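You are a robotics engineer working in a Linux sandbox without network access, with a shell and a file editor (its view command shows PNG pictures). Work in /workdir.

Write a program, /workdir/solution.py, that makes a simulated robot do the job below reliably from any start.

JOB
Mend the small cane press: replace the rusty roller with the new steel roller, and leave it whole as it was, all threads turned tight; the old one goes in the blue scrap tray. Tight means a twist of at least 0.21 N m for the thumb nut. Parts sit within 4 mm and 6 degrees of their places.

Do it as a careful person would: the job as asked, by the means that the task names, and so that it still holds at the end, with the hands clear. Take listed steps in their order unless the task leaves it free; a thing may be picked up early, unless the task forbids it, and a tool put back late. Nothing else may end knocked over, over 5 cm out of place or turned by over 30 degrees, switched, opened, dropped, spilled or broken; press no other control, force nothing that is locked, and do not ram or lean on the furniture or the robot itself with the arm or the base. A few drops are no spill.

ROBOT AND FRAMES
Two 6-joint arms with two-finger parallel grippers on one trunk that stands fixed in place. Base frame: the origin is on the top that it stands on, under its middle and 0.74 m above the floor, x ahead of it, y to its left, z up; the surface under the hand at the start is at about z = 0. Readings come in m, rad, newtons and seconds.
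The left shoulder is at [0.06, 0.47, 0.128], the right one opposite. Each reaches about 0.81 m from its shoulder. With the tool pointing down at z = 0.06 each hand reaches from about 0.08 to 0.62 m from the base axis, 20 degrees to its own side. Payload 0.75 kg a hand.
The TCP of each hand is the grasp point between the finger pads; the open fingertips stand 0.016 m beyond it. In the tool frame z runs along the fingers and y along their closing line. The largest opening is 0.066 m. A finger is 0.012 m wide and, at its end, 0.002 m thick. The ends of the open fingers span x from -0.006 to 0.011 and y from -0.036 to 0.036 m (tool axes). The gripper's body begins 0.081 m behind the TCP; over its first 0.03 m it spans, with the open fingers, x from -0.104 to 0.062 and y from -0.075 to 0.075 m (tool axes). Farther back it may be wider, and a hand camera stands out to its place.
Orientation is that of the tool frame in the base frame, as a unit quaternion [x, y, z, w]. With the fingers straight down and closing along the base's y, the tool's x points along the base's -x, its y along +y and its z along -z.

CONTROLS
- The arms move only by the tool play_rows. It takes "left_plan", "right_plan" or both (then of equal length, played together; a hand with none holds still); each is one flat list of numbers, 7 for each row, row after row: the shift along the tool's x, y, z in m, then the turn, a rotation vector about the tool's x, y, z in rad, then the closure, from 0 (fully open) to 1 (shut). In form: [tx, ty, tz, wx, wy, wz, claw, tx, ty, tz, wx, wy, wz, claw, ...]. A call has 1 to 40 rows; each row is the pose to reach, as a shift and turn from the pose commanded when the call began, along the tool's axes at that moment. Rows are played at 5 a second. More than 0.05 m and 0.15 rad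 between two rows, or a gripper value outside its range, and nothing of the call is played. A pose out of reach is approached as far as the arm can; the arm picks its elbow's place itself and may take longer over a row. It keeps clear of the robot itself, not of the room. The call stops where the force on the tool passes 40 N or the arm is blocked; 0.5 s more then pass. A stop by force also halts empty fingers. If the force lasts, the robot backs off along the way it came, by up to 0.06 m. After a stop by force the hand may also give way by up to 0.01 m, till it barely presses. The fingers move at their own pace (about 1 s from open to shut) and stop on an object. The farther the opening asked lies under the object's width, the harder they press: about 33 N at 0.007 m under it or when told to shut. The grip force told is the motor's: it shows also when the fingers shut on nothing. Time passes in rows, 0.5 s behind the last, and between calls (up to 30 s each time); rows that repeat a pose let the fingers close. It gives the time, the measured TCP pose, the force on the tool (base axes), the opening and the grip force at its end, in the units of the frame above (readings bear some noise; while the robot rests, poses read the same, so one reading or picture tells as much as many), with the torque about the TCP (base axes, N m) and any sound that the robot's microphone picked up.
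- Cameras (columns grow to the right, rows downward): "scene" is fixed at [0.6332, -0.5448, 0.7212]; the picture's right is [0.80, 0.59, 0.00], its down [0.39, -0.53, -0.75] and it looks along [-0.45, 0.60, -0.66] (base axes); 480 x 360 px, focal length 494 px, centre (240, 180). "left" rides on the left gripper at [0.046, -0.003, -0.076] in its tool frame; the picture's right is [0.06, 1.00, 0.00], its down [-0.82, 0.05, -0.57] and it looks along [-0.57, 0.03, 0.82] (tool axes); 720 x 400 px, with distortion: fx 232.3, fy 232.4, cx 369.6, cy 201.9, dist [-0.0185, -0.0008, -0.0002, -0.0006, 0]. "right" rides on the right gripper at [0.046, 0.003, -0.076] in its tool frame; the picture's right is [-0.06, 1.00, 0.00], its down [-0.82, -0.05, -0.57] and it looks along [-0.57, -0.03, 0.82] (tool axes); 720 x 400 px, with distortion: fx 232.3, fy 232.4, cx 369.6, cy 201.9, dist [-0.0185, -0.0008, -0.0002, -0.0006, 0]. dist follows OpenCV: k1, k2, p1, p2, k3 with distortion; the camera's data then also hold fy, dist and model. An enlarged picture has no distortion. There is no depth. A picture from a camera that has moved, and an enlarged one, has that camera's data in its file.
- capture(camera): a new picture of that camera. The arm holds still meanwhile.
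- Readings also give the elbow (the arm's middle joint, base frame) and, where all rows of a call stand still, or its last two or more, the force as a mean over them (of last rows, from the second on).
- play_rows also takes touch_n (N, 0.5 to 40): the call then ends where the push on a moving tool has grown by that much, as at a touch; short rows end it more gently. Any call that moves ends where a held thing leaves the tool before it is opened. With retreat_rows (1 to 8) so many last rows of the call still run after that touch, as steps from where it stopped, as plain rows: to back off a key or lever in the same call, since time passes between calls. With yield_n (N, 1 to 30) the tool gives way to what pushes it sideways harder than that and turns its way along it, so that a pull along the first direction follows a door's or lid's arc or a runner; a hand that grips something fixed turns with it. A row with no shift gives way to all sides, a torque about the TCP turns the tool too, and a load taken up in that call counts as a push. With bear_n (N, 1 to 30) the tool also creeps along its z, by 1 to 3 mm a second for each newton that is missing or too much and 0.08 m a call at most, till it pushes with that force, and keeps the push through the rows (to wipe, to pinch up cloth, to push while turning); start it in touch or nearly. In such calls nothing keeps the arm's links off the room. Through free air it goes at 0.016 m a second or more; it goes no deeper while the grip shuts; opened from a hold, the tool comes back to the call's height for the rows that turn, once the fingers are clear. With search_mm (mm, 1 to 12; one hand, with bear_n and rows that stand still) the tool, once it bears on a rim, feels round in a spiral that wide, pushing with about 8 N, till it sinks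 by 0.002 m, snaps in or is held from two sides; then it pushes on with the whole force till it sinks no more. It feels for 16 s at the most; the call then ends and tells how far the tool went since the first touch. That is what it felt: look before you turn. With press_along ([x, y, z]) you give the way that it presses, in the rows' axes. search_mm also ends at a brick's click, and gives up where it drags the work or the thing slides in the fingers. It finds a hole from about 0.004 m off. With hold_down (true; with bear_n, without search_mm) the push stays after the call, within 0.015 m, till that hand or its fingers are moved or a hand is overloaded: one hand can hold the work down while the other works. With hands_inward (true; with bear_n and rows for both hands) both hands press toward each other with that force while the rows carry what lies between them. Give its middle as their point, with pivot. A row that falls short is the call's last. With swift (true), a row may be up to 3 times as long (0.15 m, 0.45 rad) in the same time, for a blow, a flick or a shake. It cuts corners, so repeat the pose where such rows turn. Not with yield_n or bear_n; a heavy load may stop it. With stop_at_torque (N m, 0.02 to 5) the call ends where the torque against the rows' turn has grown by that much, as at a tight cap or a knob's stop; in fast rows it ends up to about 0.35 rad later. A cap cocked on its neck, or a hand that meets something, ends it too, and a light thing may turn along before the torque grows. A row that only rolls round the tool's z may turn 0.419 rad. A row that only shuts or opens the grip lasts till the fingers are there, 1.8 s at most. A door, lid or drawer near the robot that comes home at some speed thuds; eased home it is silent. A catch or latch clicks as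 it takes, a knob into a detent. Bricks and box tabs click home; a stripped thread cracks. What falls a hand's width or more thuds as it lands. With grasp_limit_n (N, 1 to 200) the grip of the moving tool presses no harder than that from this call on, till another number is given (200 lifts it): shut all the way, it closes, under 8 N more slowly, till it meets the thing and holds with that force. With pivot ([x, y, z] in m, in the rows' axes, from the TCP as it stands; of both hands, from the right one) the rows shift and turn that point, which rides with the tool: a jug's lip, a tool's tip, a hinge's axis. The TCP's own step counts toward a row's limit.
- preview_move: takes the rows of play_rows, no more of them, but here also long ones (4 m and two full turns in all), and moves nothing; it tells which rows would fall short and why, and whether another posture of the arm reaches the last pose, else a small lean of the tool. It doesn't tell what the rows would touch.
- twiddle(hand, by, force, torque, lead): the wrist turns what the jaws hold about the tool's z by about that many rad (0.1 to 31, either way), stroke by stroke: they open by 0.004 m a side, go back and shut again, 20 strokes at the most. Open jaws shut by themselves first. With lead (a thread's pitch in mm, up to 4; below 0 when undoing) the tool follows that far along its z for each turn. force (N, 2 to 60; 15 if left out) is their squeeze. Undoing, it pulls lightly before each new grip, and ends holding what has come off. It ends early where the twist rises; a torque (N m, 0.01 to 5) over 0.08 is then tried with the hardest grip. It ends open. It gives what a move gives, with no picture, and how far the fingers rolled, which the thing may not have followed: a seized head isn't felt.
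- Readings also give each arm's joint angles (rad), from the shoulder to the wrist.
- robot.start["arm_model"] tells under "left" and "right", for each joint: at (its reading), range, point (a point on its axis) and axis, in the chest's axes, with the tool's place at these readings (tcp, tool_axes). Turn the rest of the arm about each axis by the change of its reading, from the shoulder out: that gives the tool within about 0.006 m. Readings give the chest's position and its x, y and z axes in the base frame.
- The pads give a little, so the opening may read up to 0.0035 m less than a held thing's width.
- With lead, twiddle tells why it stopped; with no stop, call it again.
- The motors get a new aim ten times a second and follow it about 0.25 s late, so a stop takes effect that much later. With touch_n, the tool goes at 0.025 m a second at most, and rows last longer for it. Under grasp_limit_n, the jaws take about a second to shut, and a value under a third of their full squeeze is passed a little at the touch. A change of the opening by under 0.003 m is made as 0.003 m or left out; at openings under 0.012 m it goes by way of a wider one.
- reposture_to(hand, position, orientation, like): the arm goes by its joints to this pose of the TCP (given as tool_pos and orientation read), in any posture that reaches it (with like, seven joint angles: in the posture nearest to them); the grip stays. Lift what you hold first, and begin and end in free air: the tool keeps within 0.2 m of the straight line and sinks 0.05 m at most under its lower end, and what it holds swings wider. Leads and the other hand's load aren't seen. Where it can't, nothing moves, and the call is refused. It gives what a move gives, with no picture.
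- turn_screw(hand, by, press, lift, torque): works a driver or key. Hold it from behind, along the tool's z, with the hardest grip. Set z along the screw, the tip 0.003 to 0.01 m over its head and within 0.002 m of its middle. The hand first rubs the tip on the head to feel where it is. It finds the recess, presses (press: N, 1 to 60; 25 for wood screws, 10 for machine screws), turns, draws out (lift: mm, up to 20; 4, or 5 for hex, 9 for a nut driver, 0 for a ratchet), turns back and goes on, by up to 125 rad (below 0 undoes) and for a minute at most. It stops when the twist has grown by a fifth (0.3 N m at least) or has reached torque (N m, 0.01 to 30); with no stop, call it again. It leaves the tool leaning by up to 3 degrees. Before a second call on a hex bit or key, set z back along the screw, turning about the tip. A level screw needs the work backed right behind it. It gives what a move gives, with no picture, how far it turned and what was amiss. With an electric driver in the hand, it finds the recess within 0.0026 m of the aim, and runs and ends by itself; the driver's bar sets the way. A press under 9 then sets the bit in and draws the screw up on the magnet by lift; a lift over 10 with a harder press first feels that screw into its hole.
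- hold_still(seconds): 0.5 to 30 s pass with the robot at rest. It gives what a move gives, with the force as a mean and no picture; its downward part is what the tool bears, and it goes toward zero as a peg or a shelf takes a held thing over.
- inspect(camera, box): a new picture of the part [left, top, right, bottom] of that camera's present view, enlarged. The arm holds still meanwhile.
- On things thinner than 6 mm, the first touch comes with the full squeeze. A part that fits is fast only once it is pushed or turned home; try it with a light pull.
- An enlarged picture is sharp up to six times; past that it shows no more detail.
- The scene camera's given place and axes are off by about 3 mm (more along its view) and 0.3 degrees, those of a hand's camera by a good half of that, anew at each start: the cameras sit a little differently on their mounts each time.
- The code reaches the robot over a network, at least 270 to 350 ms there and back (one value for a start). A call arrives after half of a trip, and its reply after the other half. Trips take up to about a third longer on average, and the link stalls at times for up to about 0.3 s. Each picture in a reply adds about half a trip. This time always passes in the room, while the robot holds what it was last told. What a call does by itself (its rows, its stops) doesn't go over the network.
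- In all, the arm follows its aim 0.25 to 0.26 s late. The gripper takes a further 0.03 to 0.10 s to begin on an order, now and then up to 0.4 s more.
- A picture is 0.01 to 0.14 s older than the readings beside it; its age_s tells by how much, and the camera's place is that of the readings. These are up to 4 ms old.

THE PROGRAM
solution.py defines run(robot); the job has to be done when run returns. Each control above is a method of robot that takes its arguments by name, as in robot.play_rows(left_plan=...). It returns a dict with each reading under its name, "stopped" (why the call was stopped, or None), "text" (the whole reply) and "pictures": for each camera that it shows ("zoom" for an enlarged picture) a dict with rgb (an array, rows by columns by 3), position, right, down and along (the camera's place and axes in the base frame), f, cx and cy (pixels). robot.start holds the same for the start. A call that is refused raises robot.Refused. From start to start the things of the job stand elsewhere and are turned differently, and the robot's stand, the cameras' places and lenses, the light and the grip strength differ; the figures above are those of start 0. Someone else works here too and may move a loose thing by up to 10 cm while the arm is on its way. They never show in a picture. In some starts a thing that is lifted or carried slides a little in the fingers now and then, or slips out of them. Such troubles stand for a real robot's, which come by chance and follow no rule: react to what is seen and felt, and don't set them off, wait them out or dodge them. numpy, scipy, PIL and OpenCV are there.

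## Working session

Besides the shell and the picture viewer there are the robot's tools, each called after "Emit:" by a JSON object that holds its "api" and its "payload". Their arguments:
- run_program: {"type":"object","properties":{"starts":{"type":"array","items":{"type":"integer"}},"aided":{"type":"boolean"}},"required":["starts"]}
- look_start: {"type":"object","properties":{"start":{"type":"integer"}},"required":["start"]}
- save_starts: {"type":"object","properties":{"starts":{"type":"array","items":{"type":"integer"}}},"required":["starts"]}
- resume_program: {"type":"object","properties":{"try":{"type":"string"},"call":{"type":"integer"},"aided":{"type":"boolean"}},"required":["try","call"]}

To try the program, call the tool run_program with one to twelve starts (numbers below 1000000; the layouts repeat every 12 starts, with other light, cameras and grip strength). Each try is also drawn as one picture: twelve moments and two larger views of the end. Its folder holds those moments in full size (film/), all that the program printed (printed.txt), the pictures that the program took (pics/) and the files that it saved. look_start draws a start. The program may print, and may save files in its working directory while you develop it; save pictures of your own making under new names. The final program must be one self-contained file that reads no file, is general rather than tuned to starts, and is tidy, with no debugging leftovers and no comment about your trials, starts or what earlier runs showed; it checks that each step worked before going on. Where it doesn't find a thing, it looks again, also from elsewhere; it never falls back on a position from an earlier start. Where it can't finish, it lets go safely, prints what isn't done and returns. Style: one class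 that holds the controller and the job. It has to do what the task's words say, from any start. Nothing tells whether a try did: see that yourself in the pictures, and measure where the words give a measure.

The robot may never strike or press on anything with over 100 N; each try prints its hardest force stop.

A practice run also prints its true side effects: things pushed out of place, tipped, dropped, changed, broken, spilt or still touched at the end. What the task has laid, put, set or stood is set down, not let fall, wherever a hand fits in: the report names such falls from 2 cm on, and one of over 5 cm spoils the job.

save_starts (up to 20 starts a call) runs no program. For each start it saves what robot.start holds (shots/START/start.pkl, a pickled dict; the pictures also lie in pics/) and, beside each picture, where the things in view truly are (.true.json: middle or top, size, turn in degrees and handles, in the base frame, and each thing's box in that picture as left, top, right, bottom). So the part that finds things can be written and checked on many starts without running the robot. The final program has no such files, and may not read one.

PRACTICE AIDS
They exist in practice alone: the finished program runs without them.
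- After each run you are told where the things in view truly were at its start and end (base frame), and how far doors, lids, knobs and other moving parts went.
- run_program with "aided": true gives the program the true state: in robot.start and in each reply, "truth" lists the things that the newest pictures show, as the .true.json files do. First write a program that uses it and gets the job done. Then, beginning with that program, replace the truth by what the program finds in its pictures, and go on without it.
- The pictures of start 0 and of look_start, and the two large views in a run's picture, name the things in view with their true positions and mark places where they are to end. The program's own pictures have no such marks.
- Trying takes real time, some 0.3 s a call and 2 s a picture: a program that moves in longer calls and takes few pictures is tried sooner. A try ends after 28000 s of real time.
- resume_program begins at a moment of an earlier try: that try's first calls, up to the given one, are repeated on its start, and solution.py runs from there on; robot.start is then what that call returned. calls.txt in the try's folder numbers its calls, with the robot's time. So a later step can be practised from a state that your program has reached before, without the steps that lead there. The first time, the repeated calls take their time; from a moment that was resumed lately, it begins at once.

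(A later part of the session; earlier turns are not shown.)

```bash
cd /workdir/dev; cat z_debug.py x_exp.py off.py
```

```text
import pickle, os, time
np.set_printoptions(precision=2, suppress=True, linewidth=200)
_n = [0, 0]
_log = open("trace.txt", "w")
TRUE = {"new roller": "new steel roller", "top roller": "dark top roller", "rusty roller": "rusty roller", "bridge": "press bridge", "front nut": "thumb nut",
        "back nut": "thumb nut", "rest": "roller rest", "tray": "blue scrap tray"}
def trace(*a):
    print(f"[{_n[1]}]", *a, file=_log, flush=True)
def twist_text(x):
    return f"{(x[:3]*1000).round(1)} {np.degrees(x[3:]).round(1)}"
def rel(m, pose):
    P = m.place("press")
    return ((pose[:3, 3] - (0 if P is None else P[:3, 3])) / MM).round(1)
def trace_play(m, hand, poses, angles, reply):
    trace("play", hand, len(poses), "to", rel(m, poses[-1]), "miss", twist_text(to_twist(inverse(poses[-1]) @ m.tool(hand))), "q", ((m.joints(hand) - angles) * 1e3).round(),
          "F", reply[hand + "_wrist_force"], "gap %.1f" % (m.gap(hand) / MM))
def trace_roll(m, hand, start, reply):
    trace("roll", hand, "%.2f -> %.2f" % (start, m.wrist(hand)), "gap %.1f" % (m.gap(hand) / MM), reply[hand + "_finger_force"], "at", rel(m, m.tool(hand)),
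          reply[hand + "_wrist_force"], reply[hand + "_wrist_torque"])
def trace_sight(m, view, name, best, guesses):
    snap(name, view, best)
    if best is None: return trace("sight", view.camera, name, "none")
    trace("sight", view.camera, name, "fit %.2f paint %.2f len %d" % (best.fit, best.paint, best.length), "at", best.place[:3, 3] / MM, "yaw %.1f" % (heading(best.place) / DEG),
          "off", twist_text(to_twist(inverse(guesses[0]) @ best.place)) if len(guesses) == 1 else "", truth(m, name))
def snap(name, view, *found):
    im = np.asarray(view.rgb)[..., ::-1].copy()
    for f, col in zip(found, ((255, 0, 255), (0, 255, 255), (255, 255, 0))):
        if f is not None:
            for u in f.edges.pixels: cv2.circle(im, tuple(np.round(u * 16).astype(int)), 12, col, -1, cv2.LINE_AA, 4)
            name += "_%02d" % (f.fit * 100)
    _n[0] += 1
    cv2.imwrite(f"s{_n[1]:03d}_{_n[0]:03d}_{name.replace(' ', '')}.jpg", im)
_call = PressMender.call
_seen = set()
def _counted(self, control, **k):
    _n[1] += 1
    r = _call(self, control, **k)
    extra = [l for l in r["text"].split("\n") if not l.startswith(("left_", "right_", "chest", "time_s", "left joints allow", "right joints allow")) and "it has an f" not in l and l.strip()]
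    if extra or r["stopped"]: trace("   *", control, "t=%.0f" % r["time_s"], extra, r["stopped"] or "")
    if control == "inspect" and os.path.exists("/workdir/dev/KEEP"): checkpoint(self, None)
    return r
PressMender.call = _counted
def truth(self, name):
    out = [t for t in self.reading.get("truth", []) if t["name"] == TRUE.get(name, name)]
    return [(t["centre"], t["yaw"], t["tilt"]) for t in out]
def checkpoint(m, name=""):
    d = {k: v for k, v in m.__dict__.items() if k not in ("robot", "start", "palm")}
    d["reading"] = {k: v for k, v in d["reading"].items() if k != "pictures"}
    d["things"] = {n: (t.base, t.pose) for n, t in m.things.items()}
    d["start"] = {k: v for k, v in m.start.items() if k != "pictures"}
    d["start"]["pictures"] = {c: {k: (np.broadcast_to(np.uint8(0), v.shape).shape if k == "rgb" else v) for k, v in p.items()} for c, p in m.start["pictures"].items()}
    pickle.dump((d, _n[1]), open(f"{'st' if name is None else 'ck'}{_n[1]:03d}.pkl", "wb"))
    if name is not None: trace("checkpoint", name, "t=%.0f" % m.reading["time_s"], "cpu %.0f" % time.process_time())
def restore(robot, run, n, kind="ck"):
    m = PressMender.__new__(PressMender)
    d, _n[1] = pickle.load(open(f"/workdir/runs/{run}/{kind}{n:03d}.pkl", "rb"))
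    things = catalogue()
    for name, (base, pose) in d["things"].items(): things[name].base, things[name].pose = base, pose
    for p in d["start"]["pictures"].values(): p["rgb"] = np.zeros(p["rgb"], np.uint8)
    m.__dict__.update(d); m.robot, m.things, m.palm = robot, things, shape(palm_solids())
    return m


def run(robot):
    m = PressMender(robot)
    try:
        m.mend()
    except Setback as e:
        print("FAILED", e)
"""offline: state + picture of call n of a run"""
import sys, os, json, glob
sys.path.insert(0,'/workdir/dev')
from mont import mont
os.makedirs('/tmp/off',exist_ok=True); os.chdir('/tmp/off')
src=''.join(open('/workdir/dev/'+f).read() for f in ['a_core.py','b_models.py','c_vision.py','d_arm.py','e_ctl.py']+sorted(os.path.basename(p) for p in glob.glob('/workdir/dev/f_*.py'))+['z_debug.py'])
exec(compile(src,'sol','exec'))
def trace(*a): print(*a)
def calls(run): return sorted(int(os.path.basename(p)[2:-4]) for p in glob.glob(f'/workdir/runs/{run}/st*.pkl'))
def state(run,n):
    m=restore(None,run,n,'st'); k=calls(run).index(n)
    p=sorted(glob.glob(f'/workdir/runs/{run}/pics/*_zoom.png'),key=lambda s:int(os.path.basename(s).split('_')[0]))[k]
    c=json.load(open(p.replace('.png','.json'))); c['rgb']=cv2.imread(p)[...,::-1].copy()
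    pos=np.array(c['position']); cams={h:m.read_tool(h)[:3,3] for h in HANDS}; cams['scene']=np.array(m.start['pictures']['scene']['position'])
    camera=min(cams,key=lambda h:np.linalg.norm(cams[h]-pos))
    v=make_view(c,m.tints[camera]); v.camera=camera
    if camera in HANDS:
        m.arms[camera].seen=v.pose; v.pose,v.doubt=m.camera(camera),m.camera_doubt(camera)
    else: v.pose,v.doubt=m.scene_camera@inverse(camera_pose(m.start['pictures']['scene']))@v.pose,spread(np.eye(4),2.5,.2)
    return m,v
def draw(v,outs,k=1,cols=((255,0,255),(0,255,255),(255,255,0),(255,0,0),(255,255,255)),gain=1):
    im=cv2.resize(np.clip(np.asarray(v.rgb)*float(gain),0,255).astype(np.uint8),None,fx=k,fy=k,interpolation=cv2.INTER_CUBIC)[...,::-1].copy()
    for j,o in enumerate(outs):
        if o is None: continue
        for u in o.pixels: cv2.circle(im,tuple(np.round(((u+.5)*k-.5)*16).astype(int)),int(10*k**.5),cols[j%len(cols)],-1,cv2.LINE_AA,4)
    return im
def ortho(v,pose,size,scale,gain=1):
    g=np.dstack(np.meshgrid(np.arange(-size,size,1/scale),np.arange(-size,size,1/scale),0.))*MM
    im,_=on_table(v,np.asarray(v.rgb),apply(pose,g)); return np.clip(im*float(gain),0,255).astype(np.uint8)[...,::-1].copy()
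```

View /workdir/start0/pics/000_scene.png

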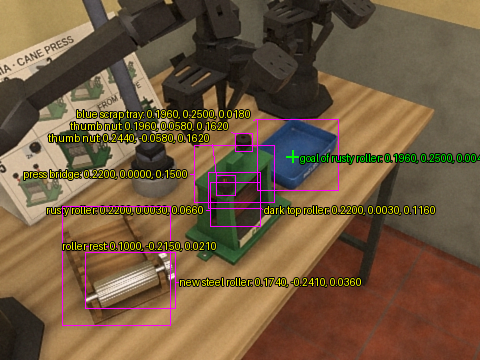

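```bash
cd /workdir/runs; for s in 0 2 3 7 9 10 11; do echo "== $s"; grep -E "twist|snug|ended|SETBACK|circled" 016_start$s/trace.txt | awk '{ if ($2=="twist") {printf "%s ", $4} else {print ""; printf "%s", substr($0,1,200)} }'; echo; done | cut -c1-260
```

```text
== 0

[67] ended 1.1734558846442575 [([0.244, -0.058, 0.162], 90.0, 0), ([0.329, 0.127, 0.012], 60.0, 3)] [110.  128.8   1.2]
[134] ended 0.7581282823336463 [([0.321, -0.128, 0.012], 30.0, 1), ([0.329, 0.127, 0.012], 60.0, 0)] [ 100.7 -130.     0.8]
[161] ended 0.8963428675604415 [([0.341, 0.0, 0.026], 90.0, 0)] [121.4  -0.4  26.2]
[192] ended 1.7906241791575543 [([0.104, -0.208, 0.043], 66.0, 6)] [-117.5 -212.2   41. ]
[228] ended 1.2117477808740797 [([0.197, 0.25, 0.027], 90.0, 1)] [-22.7 247.8  28. ]
[264] SETBACK the new roller has caught on a cheek [([0.219, 0.004, 0.156], 90.0, 12)]
[278] SETBACK the new roller has caught on a cheek [([0.22, 0.002, 0.153], 90.0, 0)]
[309] ended -2.625063432508026 [([0.22, 0.005, 0.067], 90.0, 1)] [-0.4  1.9 63.8]
[347] ended 12.333767778190479 [([0.22, 0.004, 0.128], 90.0, 54)] [  0.5   0.5 127.5]
[347] SETBACK the top roller does not go down to its place [([0.22, 0.004, 0.128], 90.0, 54)]
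[371] ended 13.080406188356722 [([0.22, 0.004, 0.128], 90.0, 54)] [  0.3   1.1 128.5]
[371] SETBACK the top roller does not go down to its place [([0.22, 0.004, 0.128], 90.0, 54)]
[395] ended -1.1169248943196513 [([0.22, 0.003, 0.117], 90.0, 49)] [  0.2  -0.  115.1]
[425] ended 0.26821219821876463 [([0.22, -0.001, 0.15], 90.0, 0)] [ -0.2  -0.8 150.3]
[455] ended 0.3820640212551796 [([0.244, -0.058, 0.169], 30.0, 0), ([0.329, 0.127, 0.012], 60.0, 0)] [ 24.5 -58.1 157.9]
[480] snug 0.007857045627363002 [([0.244, -0.058, 0.162], 34.0, 0), ([0.329, 0.127, 0.012], 60.0, 0)]0.13 0.17 0.2 0.22 0.25 0.28 0.28 0.31 0.26 0.34 0.36 
[532] ended 0.6491117024697568 [([0.244, -0.058, 0.162], 27.0, 0), ([0.196, 0.058, 0.169], 60.0, 0)] [-23.9  58.5 158.2]
[551] snug 0.014298755165287336 [([0.244, -0.058, 0.162], 27.0, 0), ([0.196, 0.058, 0.162], 58.0, 0)]0.21 0.23 0.28 0.19 0.24 0.29 0.28 0.32 0.35 
== 2

[69] ended 0.39971094814926844 [([0.194, -0.058, 0.162], 90.0, 0), ([0.275, 0.124, 0.012], 30.0, 2)] [104.4 124.6   0.4]
[135] ended 0.9193397449913654 [([0.274, -0.13, 0.012], 30.0, 1), ([0.275, 0.123, 0.012], 31.0, 0)] [ 104.3 -131.7    0.9]
[163] ended 1.0852001595371001 [([0.285, -0.001, 0.026], 90.0, 0)] [114.8  -3.2  26.4]
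[194] ended -0.21699284610028624 [([0.036, -0.227, 0.042], 95.0, 4)] [-134.1 -230.    39. ]
[230] ended 0.24291824844410032 [([0.219, 0.293, 0.027], 83.0, 1)] [ 48.8 290.6  27.6]
[271] ended 69.92788495501509 [([0.171, 0.004, 0.135], 90.0, 1)] [  0.8   0.6 136.1]
[271] SETBACK the new roller does not go down to its place [([0.171, 0.004, 0.135], 90.0, 1)]
[296] ended 63.036719808955574 [([0.169, 0.003, 0.127], 90.0, 1)] [ -0.5  -0.7 128.8]
[296] SETBACK the new roller does not go down to its place [([0.169, 0.003, 0.127], 90.0, 1)]
[318] ended 80.32248760910157 [([0.17, 0.004, 0.144], 90.0, 2)] [  0.6   0.2 145.7]
[318] SETBACK the new roller does not go down to its place [([0.17, 0.004, 0.144], 90.0, 2)]
[335] ended 78.36229283367098 [([0.17, 0.004, 0.143], 90.0, 1)] [  0.8   0.5 144.5]
[335] SETBACK the new roller does not go down to its place [([0.17, 0.004, 0.143], 90.0, 1)]
[361] ended 78.7313384147243 [([0.169, 0.004, 0.143], 90.0, 1)] [ -0.6   0.8 144.8]
[361] SETBACK the new roller does not go down to its place [([0.169, 0.004, 0.143], 90.0, 1)]
[411] ended 2.382920345259401 [([0.17, 0.004, 0.067], 90.0, 1)] [ 0.8  1.  68.6]
[452] ended 19.527431107099716 [([0.17, 0.004, 0.134], 90.0, 59)] [  0.6   0.3 135.2]
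[452] SETBACK the top roller does not go down to its place [([0.17, 0.004, 0.134], 90.0, 59)]
[472] ended 20.938649046928976 [([0.17, 0.004, 0.136], 90.0, 55)] [  0.8   1.4 137.2]
[472] SETBACK the top roller does not go down to its place [([0.17, 0.004, 0.136], 90.0, 55)]
[487] ended 0.30379112834022504 [([0.035, -0.228, 0.041], 96.0, 53)] [-135.2 -228.7   41. ]
[527] ended 19.162885623671606 [([0.17, 0.005, 0.134], 90.0, 93)] [  0.7   1.5 135.2]
[527] SETBACK the top roller does not go down to its place [([0.17, 0.005, 0.134], 90.0, 93)]
[544] ended 29.475011416590327 [([0.17, 0.003, 0.144], 90.0, 92)] [  1.1   0.1 145. ]
[544] SETBACK the top roller does not go down to its place [([0.17, 0.003, 0.144], 90.0, 92)]
[566] ended 24.503809638567216 [([0.17, 0.004, 0.139], 90.0, 92)] [  0.5   0.8 139.8]
[566] SETBACK the top roller does not go down to its place [([0.17, 0.004, 0.139], 90.0, 92)]
[592] ended 1.4171250726028317 [([0.17, 0.004, 0.117], 90.0, 92)] [  0.9   0.3 117.7]
[633] circled 0.0015 0.0032215173469125336
[635] circled 0.003 0.0037194915821636143
[637] circled 0.0045 0.0032265228144847113
[638] ended 3.2265228144847113 [([0.17, 0.0, 0.15], 90.0, 0)] [  0.6   0.6 153.2]
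[667] ended 0.024121951737871017 [([0.194, -0.058, 0.17], 30.0, 0), ([0.275, 0.123, 0.012], 31.0, 0)] [ 24.1 -57.8 157.5]
[688] snug 0.012235758659107088 [([0.194, -0.058, 0.162], 30.0, 0), ([0.275, 0.123, 0.012], 31.0, 0)]0.3 0.3 0.22 0.32 0.27 0.31 0.35 
[733] ended -0.21598421202609352 [([0.194, -0.058, 0.162], 27.0, 0), ([0.146, 0.058, 0.169], -1.0, 0)] [-24.   58.2 157.3]
[752] snug 0.007100314896424376 [([0.194, -0.058, 0.162], 27.0, 0), ([0.146, 0.058, 0.162], -3.0, 0)]0.25 0.21 0.23 0.23 0.25 0.3 0.28 0.27 0.27 0.29 0.25 0.37 
== 3

[68] ended 0.2457269700410908 [([0.194, -0.108, 0.162], 90.0, 0), ([0.275, 0.082, 0.012], 60.0, 0)] [105.3 133.6   0.3]
[130] ended 0.22726957860843416 [([0.275, -0.172, 0.012], 30.0, 0), ([0.276, 0.082, 0.012], 60.0, 0)] [ 106.  -122.3    0.2]
[157] ended 1.226066034970108 [([0.285, -0.044, 0.026], 90.0, 0)] [115.5   6.3  26.5]
[186] ended 4.697278209419897 [([0.129, -0.268, 0.044], 86.0, 8)] [ -39.9 -222.2   43.6]
[186] SETBACK the top roller does not go down to its place [([0.129, -0.268, 0.044], 86.0, 8)]
[201] ended -0.3865276023988229 [([0.129, -0.268, 0.038], 87.0, 8)] [ -39.9 -221.9   39.7]
[237] ended 0.49133449517206607 [([0.156, 0.195, 0.027], 88.0, 1)] [-14.9 242.9  28.3]
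[291] ended 1.2835667193236422 [([0.17, -0.046, 0.066], 90.0, 0)] [ 0.3  0.3 67.5]
[327] ended -0.15627872578401203 [([0.17, -0.045, 0.116], 90.0, 9)] [  0.    1.3 116.4]
[361] ended -0.030545056308062257 [([0.17, -0.05, 0.15], 90.0, 0)] [  0.5   1.  150. ]
[391] ended 0.16828591258635783 [([0.194, -0.108, 0.169], 28.0, 0), ([0.276, 0.082, 0.012], 60.0, 0)] [ 24.2 -58.  157.7]
[408] snug 0.024560972473747222 [([0.194, -0.108, 0.162], 21.0, 0), ([0.276, 0.082, 0.012], 60.0, 0)]0.28 0.19 0.26 0.19 0.23 0.28 0.3 0.24 0.31 0.32 0.36 
[452] ended 0.2165305229376302 [([0.194, -0.108, 0.162], 20.0, 0), ([0.146, 0.008, 0.169], 30.0, 0)] [-24.6  58.3 157.7]
[475] snug 0.0 [([0.194, -0.108, 0.162], 20.0, 0), ([0.146, 0.008, 0.162], 25.0, 0)]0.23 0.26 0.27 0.25 0.28 0.26 0.31 0.31 0.29 0.3 0.34 0.31 0.33 0.31 0.36 
== 7

[69] ended 0.29185812213588025 [([0.194, -0.058, 0.162], 90.0, 0), ([0.283, 0.11, 0.012], 60.0, 1)] [114.  110.    0.3]
[133] ended 0.49703929518973494 [([0.274, -0.122, 0.012], 30.0, 0), ([0.282, 0.109, 0.012], 60.0, 0)] [ 103.7 -123.2    0.5]
[162] ended 1.0720703279211845 [([0.285, 0.005, 0.026], 90.0, 0)] [114.9   4.8  26.4]
[196] ended 0.6010536679142697 [([0.176, -0.24, 0.038], 74.0, 0)] [   4.4 -245.4   40.5]
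[232] ended 0.3228456062691967 [([0.208, 0.266, 0.027], 85.0, 1)] [ 39.2 263.5  27.2]
[272] ended 81.87454017085929 [([0.17, 0.003, 0.148], 90.0, 11)] [  0.1   0.4 148.2]
[272] SETBACK the new roller does not go down to its place [([0.17, 0.003, 0.148], 90.0, 11)]
[286] ended 0.35104522443579755 [([0.252, -0.263, 0.036], 74.0, 1)] [  79.7 -267.3   37.7]
[346] ended 10.086666205690085 [([0.17, 0.004, 0.075], 90.0, 5)] [ 0.3  0.  75.8]
[346] SETBACK the new roller does not go down to its place [([0.17, 0.004, 0.075], 90.0, 5)]
[360] ended 3.012369914911217 [([0.251, -0.265, 0.049], 75.0, 11)] [  78.3 -268.6   40.7]
[399] ended 90.30075795054061 [([0.17, 0.005, 0.155], 90.0, 3)] [  0.    1.1 156.1]
[399] SETBACK the new roller does not go down to its place [([0.17, 0.005, 0.155], 90.0, 3)]
[441] ended 1.5169532098406324 [([0.17, 0.005, 0.066], 90.0, 0)] [ 0.5  1.7 67.5]
[483] ended 1.3374342482228851 [([0.17, 0.004, 0.116], 90.0, 0)] [  0.4   1.1 116.8]
[520] ended 0.39975901419686544 [([0.171, -0.001, 0.15], 90.0, 0)] [  0.8  -0.3 150.4]
[549] ended 0.30964315090620254 [([0.194, -0.058, 0.169], 0.0, 0), ([0.282, 0.109, 0.012], 60.0, 0)] [ 23.7 -57.8 157.8]
[569] snug 0.0 [([0.194, -0.058, 0.162], 0.0, 0), ([0.282, 0.109, 0.012], 60.0, 0)]0.25 0.29 0.29 0.25 0.25 0.34 0.29 0.35 
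[612] ended -0.3445806440039445 [([0.194, -0.058, 0.162], -3.0, 0), ([0.146, 0.058, 0.17], 30.0, 0)] [-24.2  58.7 157.2]
[632] snug 0.0 [([0.194, -0.058, 0.162], -3.0, 0), ([0.146, 0.058, 0.162], 27.0, 0)]0.26 0.28 0.3 0.33 0.31 0.3 0.28 0.31 0.35 
== 9

[67] ended 0.40171563682775413 [([0.244, -0.108, 0.162], 90.0, 0), ([0.327, 0.075, 0.012], 59.0, 0)] [106.7 126.6   0.4]
[131] ended 0.413750878219616 [([0.327, -0.18, 0.012], 30.0, 2), ([0.327, 0.075, 0.012], 58.0, 0)] [ 108.5 -130.6    0.4]
[161] ended 0.6250081708096544 [([0.338, -0.049, 0.026], 90.0, 0)] [118.2   0.2  25.9]
[191] ended 4.691909849457769 [([0.146, -0.227, 0.043], 83.0, 3)] [ -73.7 -181.8   43.9]
[191] SETBACK the top roller does not go down to its place [([0.146, -0.227, 0.043], 83.0, 3)]
[207] ended 0.6997958868901338 [([0.146, -0.226, 0.043], 83.0, 17)] [ -73.3 -181.    40.4]
[243] ended 0.7463897686036287 [([0.123, 0.236, 0.027], 89.0, 1)] [-98.1 283.7  27.9]
[304] ended 1.7452317940565842 [([0.22, -0.045, 0.067], 90.0, 1)] [ 0.7  0.9 67.8]
[342] ended 39.275105686328494 [([0.22, -0.046, 0.155], 90.0, 56)] [  0.    0.9 155.5]
[342] SETBACK the top roller does not go down to its place [([0.22, -0.046, 0.155], 90.0, 56)]
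[362] ended 30.868842335617234 [([0.221, -0.046, 0.145], 89.0, 56)] [  1.1   1.  145.7]
[362] SETBACK the top roller does not go down to its place [([0.221, -0.046, 0.145], 89.0, 56)]
[379] ended 31.650394314521144 [([0.22, -0.047, 0.146], 89.0, 56)] [ -0.1   0.3 146.5]
[379] SETBACK the top roller does not go down to its place [([0.22, -0.047, 0.146], 89.0, 56)]
[408] ended 8.079312885461807 [([0.22, -0.045, 0.123], 90.0, 56)] [  0.5   1.5 123.6]
[408] SETBACK the top roller does not go down to its place [([0.22, -0.045, 0.123], 90.0, 56)]
[436] ended 0.7344896487577329 [([0.22, -0.046, 0.116], 90.0, 56)] [  0.5   1.2 116.3]
[474] ended 0.21331640981647748 [([0.219, -0.049, 0.15], 90.0, 0)] [ -0.1   1.  150.2]
[505] ended 0.29572255200099873 [([0.244, -0.108, 0.169], 30.0, 0), ([0.327, 0.075, 0.012], 58.0, 0)] [ 24.6 -58.  157.8]
[524] snug 0.0 [([0.244, -0.108, 0.162], 30.0, 0), ([0.327, 0.075, 0.012], 58.0, 0)]0.23 0.27 0.29 0.28 0.26 0.38 
[567] circled 0.0015 0.00019217948170238697
[567] ended 0.19217948170238697 [([0.244, -0.108, 0.162], 27.0, 0), ([0.196, 0.008, 0.169], 60.0, 0)] [-24.5  58.2 157.7]
[587] snug 0.0 [([0.244, -0.108, 0.162], 27.0, 0), ([0.196, 0.008, 0.162], 56.0, 0)]0.25 0.21 0.26 0.23 0.18 0.28 0.27 0.2 0.22 0.29 0.26 0.31 0.27 0.34 0.29 0.24 0.28 0.36 
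== 10

[66] ended 0.30060925086096074 [([0.194, -0.108, 0.162], 90.0, 0), ([0.272, 0.073, 0.012], 30.0, 0)] [102.2 123.7   0.3]
[133] ended 0.00439965078869245 [([0.304, -0.172, 0.012], 1.0, 0), ([0.272, 0.072, 0.012], 30.0, 0)] [ 134.1 -122.3    0. ]
[160] ended 0.6560924996382306 [([0.292, -0.052, 0.026], 90.0, 0)] [121.5  -2.5  26. ]
[190] ended 0.2562600079078145 [([0.161, -0.248, 0.038], 88.0, 0)] [  -8.4 -201.8   39.2]
[228] ended -0.02708502935730092 [([0.158, 0.247, 0.027], 68.0, 1)] [-14.  295.   27.7]
[279] ended 7.53567809694744 [([0.17, -0.047, 0.074], 90.0, 6)] [ 0.7  0.6 73.5]
[279] SETBACK the new roller does not go down to its place [([0.17, -0.047, 0.074], 90.0, 6)]
[294] ended -0.21138220193539503 [([0.239, -0.247, 0.036], 89.0, 1)] [  70.1 -201.3   36.9]
[341] ended 1.4470794831034917 [([0.17, -0.047, 0.067], 90.0, 1)] [ 0.4 -0.9 67.4]
[383] ended -0.5478716602458217 [([0.17, -0.045, 0.116], 90.0, 1)] [  0.    1.2 116.4]
[421] circled 0.0015 3.5397983093043983e-06
[422] ended 0.0035397983093043983 [([0.171, -0.05, 0.15], 90.0, 0)] [  0.8   0.3 150. ]
[451] ended -0.15692558782903765 [([0.194, -0.108, 0.169], 0.0, 0), ([0.272, 0.072, 0.012], 30.0, 0)] [ 23.8 -58.2 157.3]
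[468] snug 0.0 [([0.194, -0.108, 0.162], 4.0, 0), ([0.272, 0.072, 0.012], 30.0, 0)]0.2 0.14 0.25 0.23 0.26 0.32 0.32 0.28 0.34 0.34 0.32 0.35 
[516] ended 0.02162195352556351 [([0.194, -0.108, 0.162], -2.0, 0), ([0.146, 0.008, 0.169], 30.0, 0)] [-24.3  58.1 157.5]
[534] snug 0.0 [([0.194, -0.108, 0.162], -2.0, 0), ([0.146, 0.008, 0.162], 24.0, 0)]0.27 0.26 0.25 0.33 0.35 
== 11

[66] ended 0.45529677348414566 [([0.244, -0.058, 0.162], 90.0, 0), ([0.333, 0.119, 0.012], 60.0, 0)] [113.2 121.1   0.5]
[127] ended 0.23596802637359734 [([0.323, -0.124, 0.012], 31.0, 0), ([0.333, 0.118, 0.012], 60.0, 0)] [ 103.4 -125.6    0.2]
[158] ended 1.287817458139634 [([0.344, 0.004, 0.026], 90.0, 0)] [123.7   3.6  26.6]
[188] ended 3.6170620636956707 [([0.226, -0.271, 0.044], 77.0, 6)] [   5.4 -275.5   43.4]
[223] ended 0.7012902803880602 [([0.259, 0.268, 0.027], 86.0, 1)] [ 37.6 266.8  27.9]
[264] ended 45.281877879695394 [([0.221, 0.003, 0.112], 91.0, 2)] [  0.9  -2.4 113.4]
[264] SETBACK the new roller does not go down to its place [([0.221, 0.003, 0.112], 91.0, 2)]
[286] ended 61.32017986017779 [([0.22, 0.003, 0.126], 90.0, 1)] [  0.5   0.1 127.2]
[286] SETBACK the new roller does not go down to its place [([0.22, 0.003, 0.126], 90.0, 1)]
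[307] ended 82.48057569646663 [([0.22, 0.004, 0.147], 90.0, 4)] [  0.2   0.8 148.5]
[307] SETBACK the new roller does not go down to its place [([0.22, 0.004, 0.147], 90.0, 4)]
[321] ended -0.4405867955000753 [([0.301, -0.29, 0.036], 77.0, 0)] [  81.1 -293.3   38.1]
[366] ended 52.52022283725199 [([0.222, 0.003, 0.123], 90.0, 2)] [  0.3  -0.5 118.5]
[366] SETBACK the new roller does not go down to its place [([0.222, 0.003, 0.123], 90.0, 2)]
[393] ended 67.3588122097418 [([0.221, 0.004, 0.137], 90.0, 1)] [ -0.1   0.9 133.8]
[393] SETBACK the new roller does not go down to its place [([0.221, 0.004, 0.137], 90.0, 1)]
[418] ended 66.3406493591793 [([0.221, 0.004, 0.134], 91.0, 7)] [  0.3   1.3 132.3]
[418] SETBACK the new roller does not go down to its place [([0.221, 0.004, 0.134], 91.0, 7)]
```

```bash
cd /workdir/runs; awk -F'[][]' '$2>=436 && $2<=472' 016_start2/trace.txt | cut -c1-230; echo; awk -F'[][]' '$2>=330 && $2<=362' 016_start9/trace.txt | cut -c1-230
```

```text
[436] play right 4 to [  0.1  -0.4 179.5] miss [-1.3 -0.   6.2] [ 0.1  0.8 -0.2] q [ 2. 15. -4. -5.  1. -2.] F [3.1, 16.7, -4.0] gap 41.8
[437] held top roller fit 0.65 len 782 change [ 0.1 -0.5 -1. ] [-0.  1.  0.] now [-1.2 -0.4 -2.4] [-0.1 -0.   0. ] at [  0.5   1.1 174.8] [([0.17, 0.004, 0.173], 90.0, 59)]
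[438] play right 1 to [ -0.4  -0.2 167.6] miss [0.1 0.4 1.2] [ 0.1  0.  -0. ] q [ 2. -1.  5. -2. -5.  2.] F [4.3, 19.0, -3.0] gap 41.8
[438] above [([0.169, 0.003, 0.167], 90.0, 59)] [ -0.4  -0.1 167.8]
[439] play right 2 to [ -0.4  -0.2 159.4] miss [-0.1  0.4 -1.4] [ 0.1 -0.1 -0.1] q [ 2. -3. -0. -2.  0. -1.] F [1.1, 4.9, -1.2] gap 41.8
[440] play right 2 to [ -0.4  -0.2 153.8] miss [-0.4  0.1 -3.3] [ 0.3 -0.3 -0.1] q [ 2. -4. -4. -4.  2.  0.] F [0.1, 4.0, -1.5] gap 41.8
[441] play right 2 to [ -0.4  -0.2 150.6] miss [-0.3  0.3 -3.3] [ 0.2 -0.2 -0.1] q [ 2. -3. -5. -3.  4.  0.] F [0.7, 3.0, -0.9] gap 41.8
[442] play right 1 to [ -0.4  -0.2 150.6] miss [-0.3  0.3 -2.9] [ 0.1 -0.3 -0.1] q [ 1. -4. -3. -1.  1. -0.] F [0.9, 3.2, -1.2] gap 41.8
[443] held top roller fit 0.67 len 779 change [-0.1  0.   0.3] [-0.  -0.5  0.1] now [-1.3 -0.3 -2.1] [-0.1 -0.5  0.1] at [ -0.6   0.3 154.2] [([0.169, 0.004, 0.153], 90.0, 59)]
[444] play right 2 to [ -0.4  -0.2 146.1] miss [-0.9  0.  -5. ] [ 0.3 -0.5 -0.1] q [ 2. -5. -8. -3.  4.  0.] F [-0.2, 2.8, -0.6] gap 41.8
[445] play right 2 to [ -0.4  -0.2 144.1] miss [-0.2  0.2 -4. ] [ 0.2 -0.3 -0.1] q [ 1. -5. -5. -1.  4. -0.] F [0.0, 4.3, -1.0] gap 41.8
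[446] play right 2 to [ -0.4  -0.2 141.1] miss [-0.7  0.1 -4.9] [ 0.3 -0.5 -0.1] q [ 2. -6. -6. -3.  4.  1.] F [0.5, 2.3, -1.2] gap 41.8
[447] play right 2 to [ -0.4  -0.2 139. ] miss [ 0.1  0.  -4.1] [ 0.2 -0.4 -0.1] q [ 1. -7. -1. -2.  2.  0.] F [0.6, 4.3, -0.5] gap 41.8
[448] play right 2 to [ -0.4  -0.2 136.1] miss [ 0.1  0.2 -4.1] [ 0.2 -0.4 -0. ] q [ 1. -8. -1. -2.  1.  1.] F [-0.5, 3.5, -1.2] gap 41.8
[449] play right 2 to [ -0.4  -0.2 133.2] miss [ 0.6 -0.4 -3.4] [ 0.3 -0.4 -0.1] q [ 0. -9.  3. -3. -2. -2.] F [0.8, 2.9, -0.3] gap 41.8
[450] play right 2 to [ -0.4  -0.2 129.6] miss [-0.  -0.5 -5.4] [ 0.3 -0.5 -0.1] q [  0. -10.  -2.  -2.   2.  -2.] F [0.6, 2.1, -1.9] gap 41.8
[451] play right 2 to [ -0.4  -0.2 128. ] miss [-0.2 -0.7 -6.1] [ 0.3 -0.5 -0.1] q [-0. -9. -5. -2.  4. -2.] F [-0.1, 0.4, -2.0] gap 41.8
[452] ended 19.527431107099716 [([0.17, 0.004, 0.134], 90.0, 59)] [  0.6   0.3 135.2]
[452] SETBACK the top roller does not go down to its place [([0.17, 0.004, 0.134], 90.0, 59)]
[452] checkpoint setback t=869 cpu 59
[453] play right 10 to [  0.3  -0.  210. ] miss [0.8 0.6 1.7] [-0.1 -0.1  0.1] q [ -0.  -6.  16.   2. -11.   2.] F [-1.3, -8.6, -9.0] gap 41.8
[454] held top roller fit 0.76 len 781 change [-0.1  0.1  0.4] [-0.  -0.2  0.3] now [-1.4 -0.2 -1.7] [-0.1 -0.7  0.3] at [ -0.1  -0.4 209.2] [([0.17, 0.003, 0.209], 90.0, 59)]
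[455] play right 2 to [ -0.4  -0.8 235. ] miss [ 1.4  0.2 -7.9] [ 0.2 -0.7 -0.2] q [ -0. -11.  -8.   0.   6.  -4.] F [-3.9, -17.1, -14.6] gap 41.8
[456] play right 4 to [ 90.  -39.9 235. ] miss [-0.4  0.6  1.8] [-0.6  0.1  0. ] q [-2.  4. -1.  9.  3.  0.] F [-5.4, -11.3, -12.5] gap 41.8
[457] press right fit 0.84 len 773 surprise at tool [-0.   0.1 -0.1] [ 0.  -0.  -0.1]
[458] play right 4 to [ -0.2  -0.4 235. ] miss [-0.5  1.6 -4.3] [ 0.2 -0.5 -0.2] q [ 4. -3. -9. -2.  4. -1.] F [-4.0, -18.3, -14.3] gap 40.7
[459] play right 4 to [ -0.2  -0.4 179.3] miss [-1.3 -0.8  5.4] [0.1 0.7 0.1] q [ 1. 16. -8. -5.  4.  2.] F [4.6, 20.4, -1.6] gap 40.7
[460] held top roller fit 0.70 len 784 change [-0.2  0.1 -1.8] [ 0.   2.3 -0.2] now [-1.6 -0.1 -3.5] [-0.1  1.6 -0.2] at [  0.7   1.  175.9] [([0.17, 0.004, 0.175], 90.0, 55)]
[461] play right 2 to [ -0.1  -0.6 166.5] miss [0.5 0.  1.8] [ 0.1  0.7 -0. ] q [ 2.  7. -6. -5. 10.  1.] F [4.0, 19.1, -3.0] gap 40.7
[461] above [([0.17, 0.003, 0.166], 90.0, 55)] [ -0.   -0.4 167.2]
[462] play right 2 to [ -0.1  -0.6 157.7] miss [ 0.9 -0.3  0.8] [ 0.3 -0.1  0. ] q [ 1. -5. 11. -4. -9.  2.] F [4.2, 18.8, -3.4] gap 40.7
[463] play right 2 to [ -0.1  -0.6 149.9] miss [-0.1 -0.9 -4.4] [ 0.4 -0.5 -0. ] q [-0. -8. -1. -4. -1. -0.] F [1.4, 2.1, -1.1] gap 40.7
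[464] play right 2 to [ -0.1  -0.6 149.5] miss [ 0.7 -1.1 -3.7] [ 0.4 -0.4 -0. ] q [-1. -9.  2. -5. -1. -1.] F [0.4, 3.4, -1.5] gap 40.7
[465] held top roller fit 0.62 len 789 change [ 0.  -0.1 -0.3] [-0.   0.1 -0.1] now [-1.6 -0.2 -3.8] [-0.1  1.6 -0.1] at [  1.1  -0.7 155.8] [([0.171, 0.002, 0.155], 90.0, 55)]
[466] play right 2 to [ -0.1  -0.6 146. ] miss [-0.2 -1.5 -3.6] [ 0.4 -0.5 -0.1] q [-1. -7. -0. -4. -3. -2.] F [1.7, 2.9, -0.6] gap 40.7
[467] play right 2 to [ -0.1  -0.6 142.6] miss [ 0.4 -1.3 -1.8] [ 0.4 -0.5 -0.1] q [ -1.  -9.   8.  -5. -10.  -2.] F [1.0, 4.7, 0.1] gap 40.7
[468] play right 2 to [ -0.1  -0.6 137.4] miss [-0.1 -1.3 -3.6] [ 0.4 -0.7  0. ] q [ -1. -10.   4.  -4.  -7.   0.] F [1.1, 2.5, -1.5] gap 40.7
[469] play right 2 to [ -0.1  -0.6 134. ] miss [ 0.  -1.3 -4.5] [ 0.4 -0.7  0. ] q [ -1. -11.   3.  -4.  -5.   0.] F [0.6, 3.0, -0.9] gap 40.7
[470] play right 2 to [ -0.1  -0.6 131.5] miss [ 1.  -0.9 -2.9] [ 0.3 -0.6  0.1] q [ -1. -13.  12.  -3. -10.   2.] F [1.6, 4.0, -1.8] gap 40.7
[471] play right 2 to [ -0.1  -0.6 127.4] miss [-1.6 -0.7 -7. ] [ 0.6 -1.2 -0.2] q [  1. -14.  -0.  -5.  -8.  -1.] F [0.3, 0.6, -1.3] gap 40.7
[472] ended 20.938649046928976 [([0.17, 0.004, 0.136], 90.0, 55)] [  0.8   1.4 137.2]
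[472] SETBACK the top roller does not go down to its place [([0.17, 0.004, 0.136], 90.0, 55)]
[472] checkpoint setback t=899 cpu 62

[330] play right 2 to [  0.1   2.1 170.5] miss [ 0.5 -0.7  2. ] [0.2 0.  0.1] q [-1. -1.  8. -3. -8.  1.] F [6.4, 17.5, -3.2] gap 43.0
[331] play right 1 to [  0.1   2.1 170.5] miss [ 0.6  1.2 -0. ] [ 0.1  0.3 -0.3] q [ 3. -1.  1. -3.  4. -1.] F [0.0, -0.3, -12.1] gap 43.0
[332] play right 1 to [  0.1   2.1 170.5] miss [-0.7  0.9 -0.9] [ 0.2 -0.2 -0.1] q [ 4. -3.  1. -2. -3.  2.] F [3.1, 7.2, -6.8] gap 43.0
[333] play right 1 to [  0.1   2.1 170.5] miss [-0.1  0.4 -1.7] [ 0.1 -0.2 -0.1] q [ 1. -4. -0.  0. -0. -1.] F [-0.9, -4.9, -6.7] gap 43.0
[333] above [([0.219, -0.046, 0.17], 90.0, 56)] [ -0.4   0.2 170.7]
[334] play right 2 to [  0.1   2.1 165.2] miss [-0.7 -0.7 -4.8] [ 0.  -0.5 -0.1] q [ -2.  -4. -11.   3.   7.  -4.] F [0.5, 2.5, 0.2] gap 43.0
[335] play right 2 to [  0.1   2.1 163.1] miss [-0.8 -1.4 -4.5] [ 0.1 -0.6 -0.1] q [ -3.  -4. -10.   2.   4.  -5.] F [1.5, 2.6, 0.3] gap 43.0
[336] play right 2 to [  0.1   2.1 160.6] miss [-0.2 -0.1 -2.7] [ 0.1 -0.4 -0.1] q [-0. -5. -1.  1. -1. -2.] F [1.4, 3.6, -0.5] gap 43.0
[337] play right 2 to [  0.1   2.1 156.3] miss [-1.1  0.2 -5.2] [ 0.2 -0.6 -0. ] q [ 1. -6. -8.  1.  3. -0.] F [1.0, 3.0, -1.5] gap 43.0
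[338] play right 2 to [  0.1   2.1 154.4] miss [-1.   0.3 -4.7] [ 0.2 -0.5 -0. ] q [ 2. -6. -6. -1.  2.  1.] F [1.4, 2.9, -1.4] gap 43.0
[339] play right 2 to [  0.1   2.1 153.5] miss [-0.5  0.4 -4.5] [ 0.2 -0.4 -0. ] q [ 2. -6. -6. -2.  4.  1.] F [1.0, 2.9, -0.9] gap 43.0
[340] held top roller fit 0.73 len 773 change [ 0.1 -0.1 -0.2] [-0.   0.4 -0.2] now [1.1 0.1 0.3] [-0.1 -0.4 -0.2] at [ -0.5   0.7 156.6] [([0.219, -0.046, 0.156], 90.0, 56)]
[341] play right 2 to [  0.1   2.1 151. ] miss [-0.8  0.  -5.9] [ 0.2 -0.5 -0. ] q [  1.  -6. -11.   0.   8.  -0.] F [0.1, 3.4, 0.0] gap 43.0
[342] ended 39.275105686328494 [([0.22, -0.046, 0.155], 90.0, 56)] [  0.    0.9 155.5]
[342] SETBACK the top roller does not go down to its place [([0.22, -0.046, 0.155], 90.0, 56)]
[342] checkpoint setback t=708 cpu 48
[343] play right 7 to [  0.1   3.  210. ] miss [ 1.2 -0.6  3.8] [0.2 0.3 0. ] q [-0. -1. 14. -5. -9.  0.] F [-1.7, -6.0, -10.8] gap 43.0
[344] held top roller fit 0.82 len 779 change [ 0.  -0.  -0.2] [-0.   0.3  0. ] now [1.2 0.  0.1] [-0.1 -0.1  0. ] at [  0.4  -0.2 205.1] [([0.22, -0.047, 0.205], 90.0, 56)]
[345] play right 2 to [  0.5   2.  235. ] miss [ 1.2  0.9 -7.2] [ 0.1 -0.5  0. ] q [  0.  -8. -12.   2.  12.   1.] F [-6.3, -15.0, -15.0] gap 43.0
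[346] play right 4 to [ 90.2 -37.4 235. ] miss [ 1.4  2.3 -4.5] [-0.3 -0.6  0.1] q [ -2. -13.   5.  10.   1.   2.] F [-9.1, -14.6, -13.0] gap 43.0
[347] press right fit 0.77 len 850 surprise at tool [0.2 0.1 0.4] [ 0.1 -0.   0. ]
[348] play right 4 to [  0.    2.2 235. ] miss [-1.1  0.4  1.1] [ 0.2 -0.  -0.2] q [ 3.  2.  1. -4. -4. -0.] F [-5.6, -15.2, -12.8] gap 43.0
[349] play right 4 to [  0.    2.2 181.1] miss [-2.1 -2.5  0.9] [0.3 0.1 0.1] q [ -1.  10. -12.  -5.   2.   1.] F [6.5, 18.4, -2.1] gap 43.0
[350] held top roller fit 0.65 len 790 change [ 0.2 -0.3 -0.9] [-0.   1.3 -0.4] now [ 1.4 -0.2 -0.8] [-0.1  1.2 -0.4] at [  2.7   1.7 179.8] [([0.222, -0.044, 0.179], 90.0, 56)]
[351] play right 2 to [ -0.2   2.4 169.2] miss [ 0.9 -0.9  2.6] [ 0.2  0.4 -0.1] q [ 0.  3.  4. -6. -2. -0.] F [6.0, 17.2, -3.5] gap 43.0
[352] play right 1 to [ -0.2   2.4 169.2] miss [ 1.4 -0.6  0.3] [0.2 0.6 0.1] q [ 1.  2. -2. -7.  8.  3.] F [-0.9, -1.1, -12.5] gap 43.0
[353] play right 1 to [ -0.2   2.4 169.2] miss [-0.  -0.7 -0.2] [-0.1 -0.1  0.1] q [-2.  1. -2.  2.  1. -1.] F [4.3, 13.0, -4.0] gap 43.0
[353] above [([0.22, -0.046, 0.168], 89.0, 56)] [  0.7   0.  169.2]
[354] play right 2 to [ -0.2   2.4 162.5] miss [-0.2 -1.4  0.3] [ 0.1 -0.1 -0. ] q [-2.  0.  1. -2. -4. -3.] F [1.2, 4.2, 0.5] gap 43.0
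[355] play right 2 to [ -0.2   2.4 155.2] miss [-0.9 -0.3 -2.2] [ 0.3 -0.5 -0.2] q [ 1. -4. -1. -2. -4. -2.] F [1.9, 2.8, -0.7] gap 43.0
[356] play right 2 to [ -0.2   2.4 152.2] miss [-1.1  0.4 -2.3] [ 0.1 -0.5 -0.2] q [ 1. -5. -0.  2. -4. -2.] F [0.4, 3.4, -0.9] gap 43.0
[357] held top roller fit 0.71 len 776 change [-0.2  0.3  1.1] [-0.  -1.5  0.3] now [1.1 0.1 0.3] [-0.2 -0.3  0.3] at [ -0.7   1.  153.1] [([0.219, -0.045, 0.153], 90.0, 56)]
[358] play right 2 to [ -0.2   2.4 147.5] miss [-0.9 -0.5 -4.3] [ 0.4 -0.5  0.2] q [ 1. -7. -4. -3. -0.  5.] F [1.2, 1.8, -0.8] gap 43.0
[359] play right 2 to [ -0.2   2.4 144.8] miss [-0.9 -1.1 -4.7] [ 0.3 -0.6  0. ] q [-1. -7. -5. -2.  0. -0.] F [0.0, -1.9, 1.1] gap 43.0
[360] play right 2 to [ -0.2   2.4 142.5] miss [-1.  -1.4 -5.5] [ 0.3 -0.8  0. ] q [-2. -9. -5. -1. -1. -1.] F [-0.2, -1.8, 1.3] gap 43.0
[361] play right 2 to [ -0.2   2.4 141. ] miss [-0.9 -1.4 -6.1] [ 0.3 -0.8  0. ] q [ -2. -10.  -6.  -1.   1.  -1.] F [1.0, -3.2, 1.2] gap 43.0
[362] ended 30.868842335617234 [([0.221, -0.046, 0.145], 89.0, 56)] [  1.1   1.  145.7]
[362] SETBACK the top roller does not go down to its place [([0.221, -0.046, 0.145], 89.0, 56)]
[362] checkpoint setback t=737 cpu 51
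```

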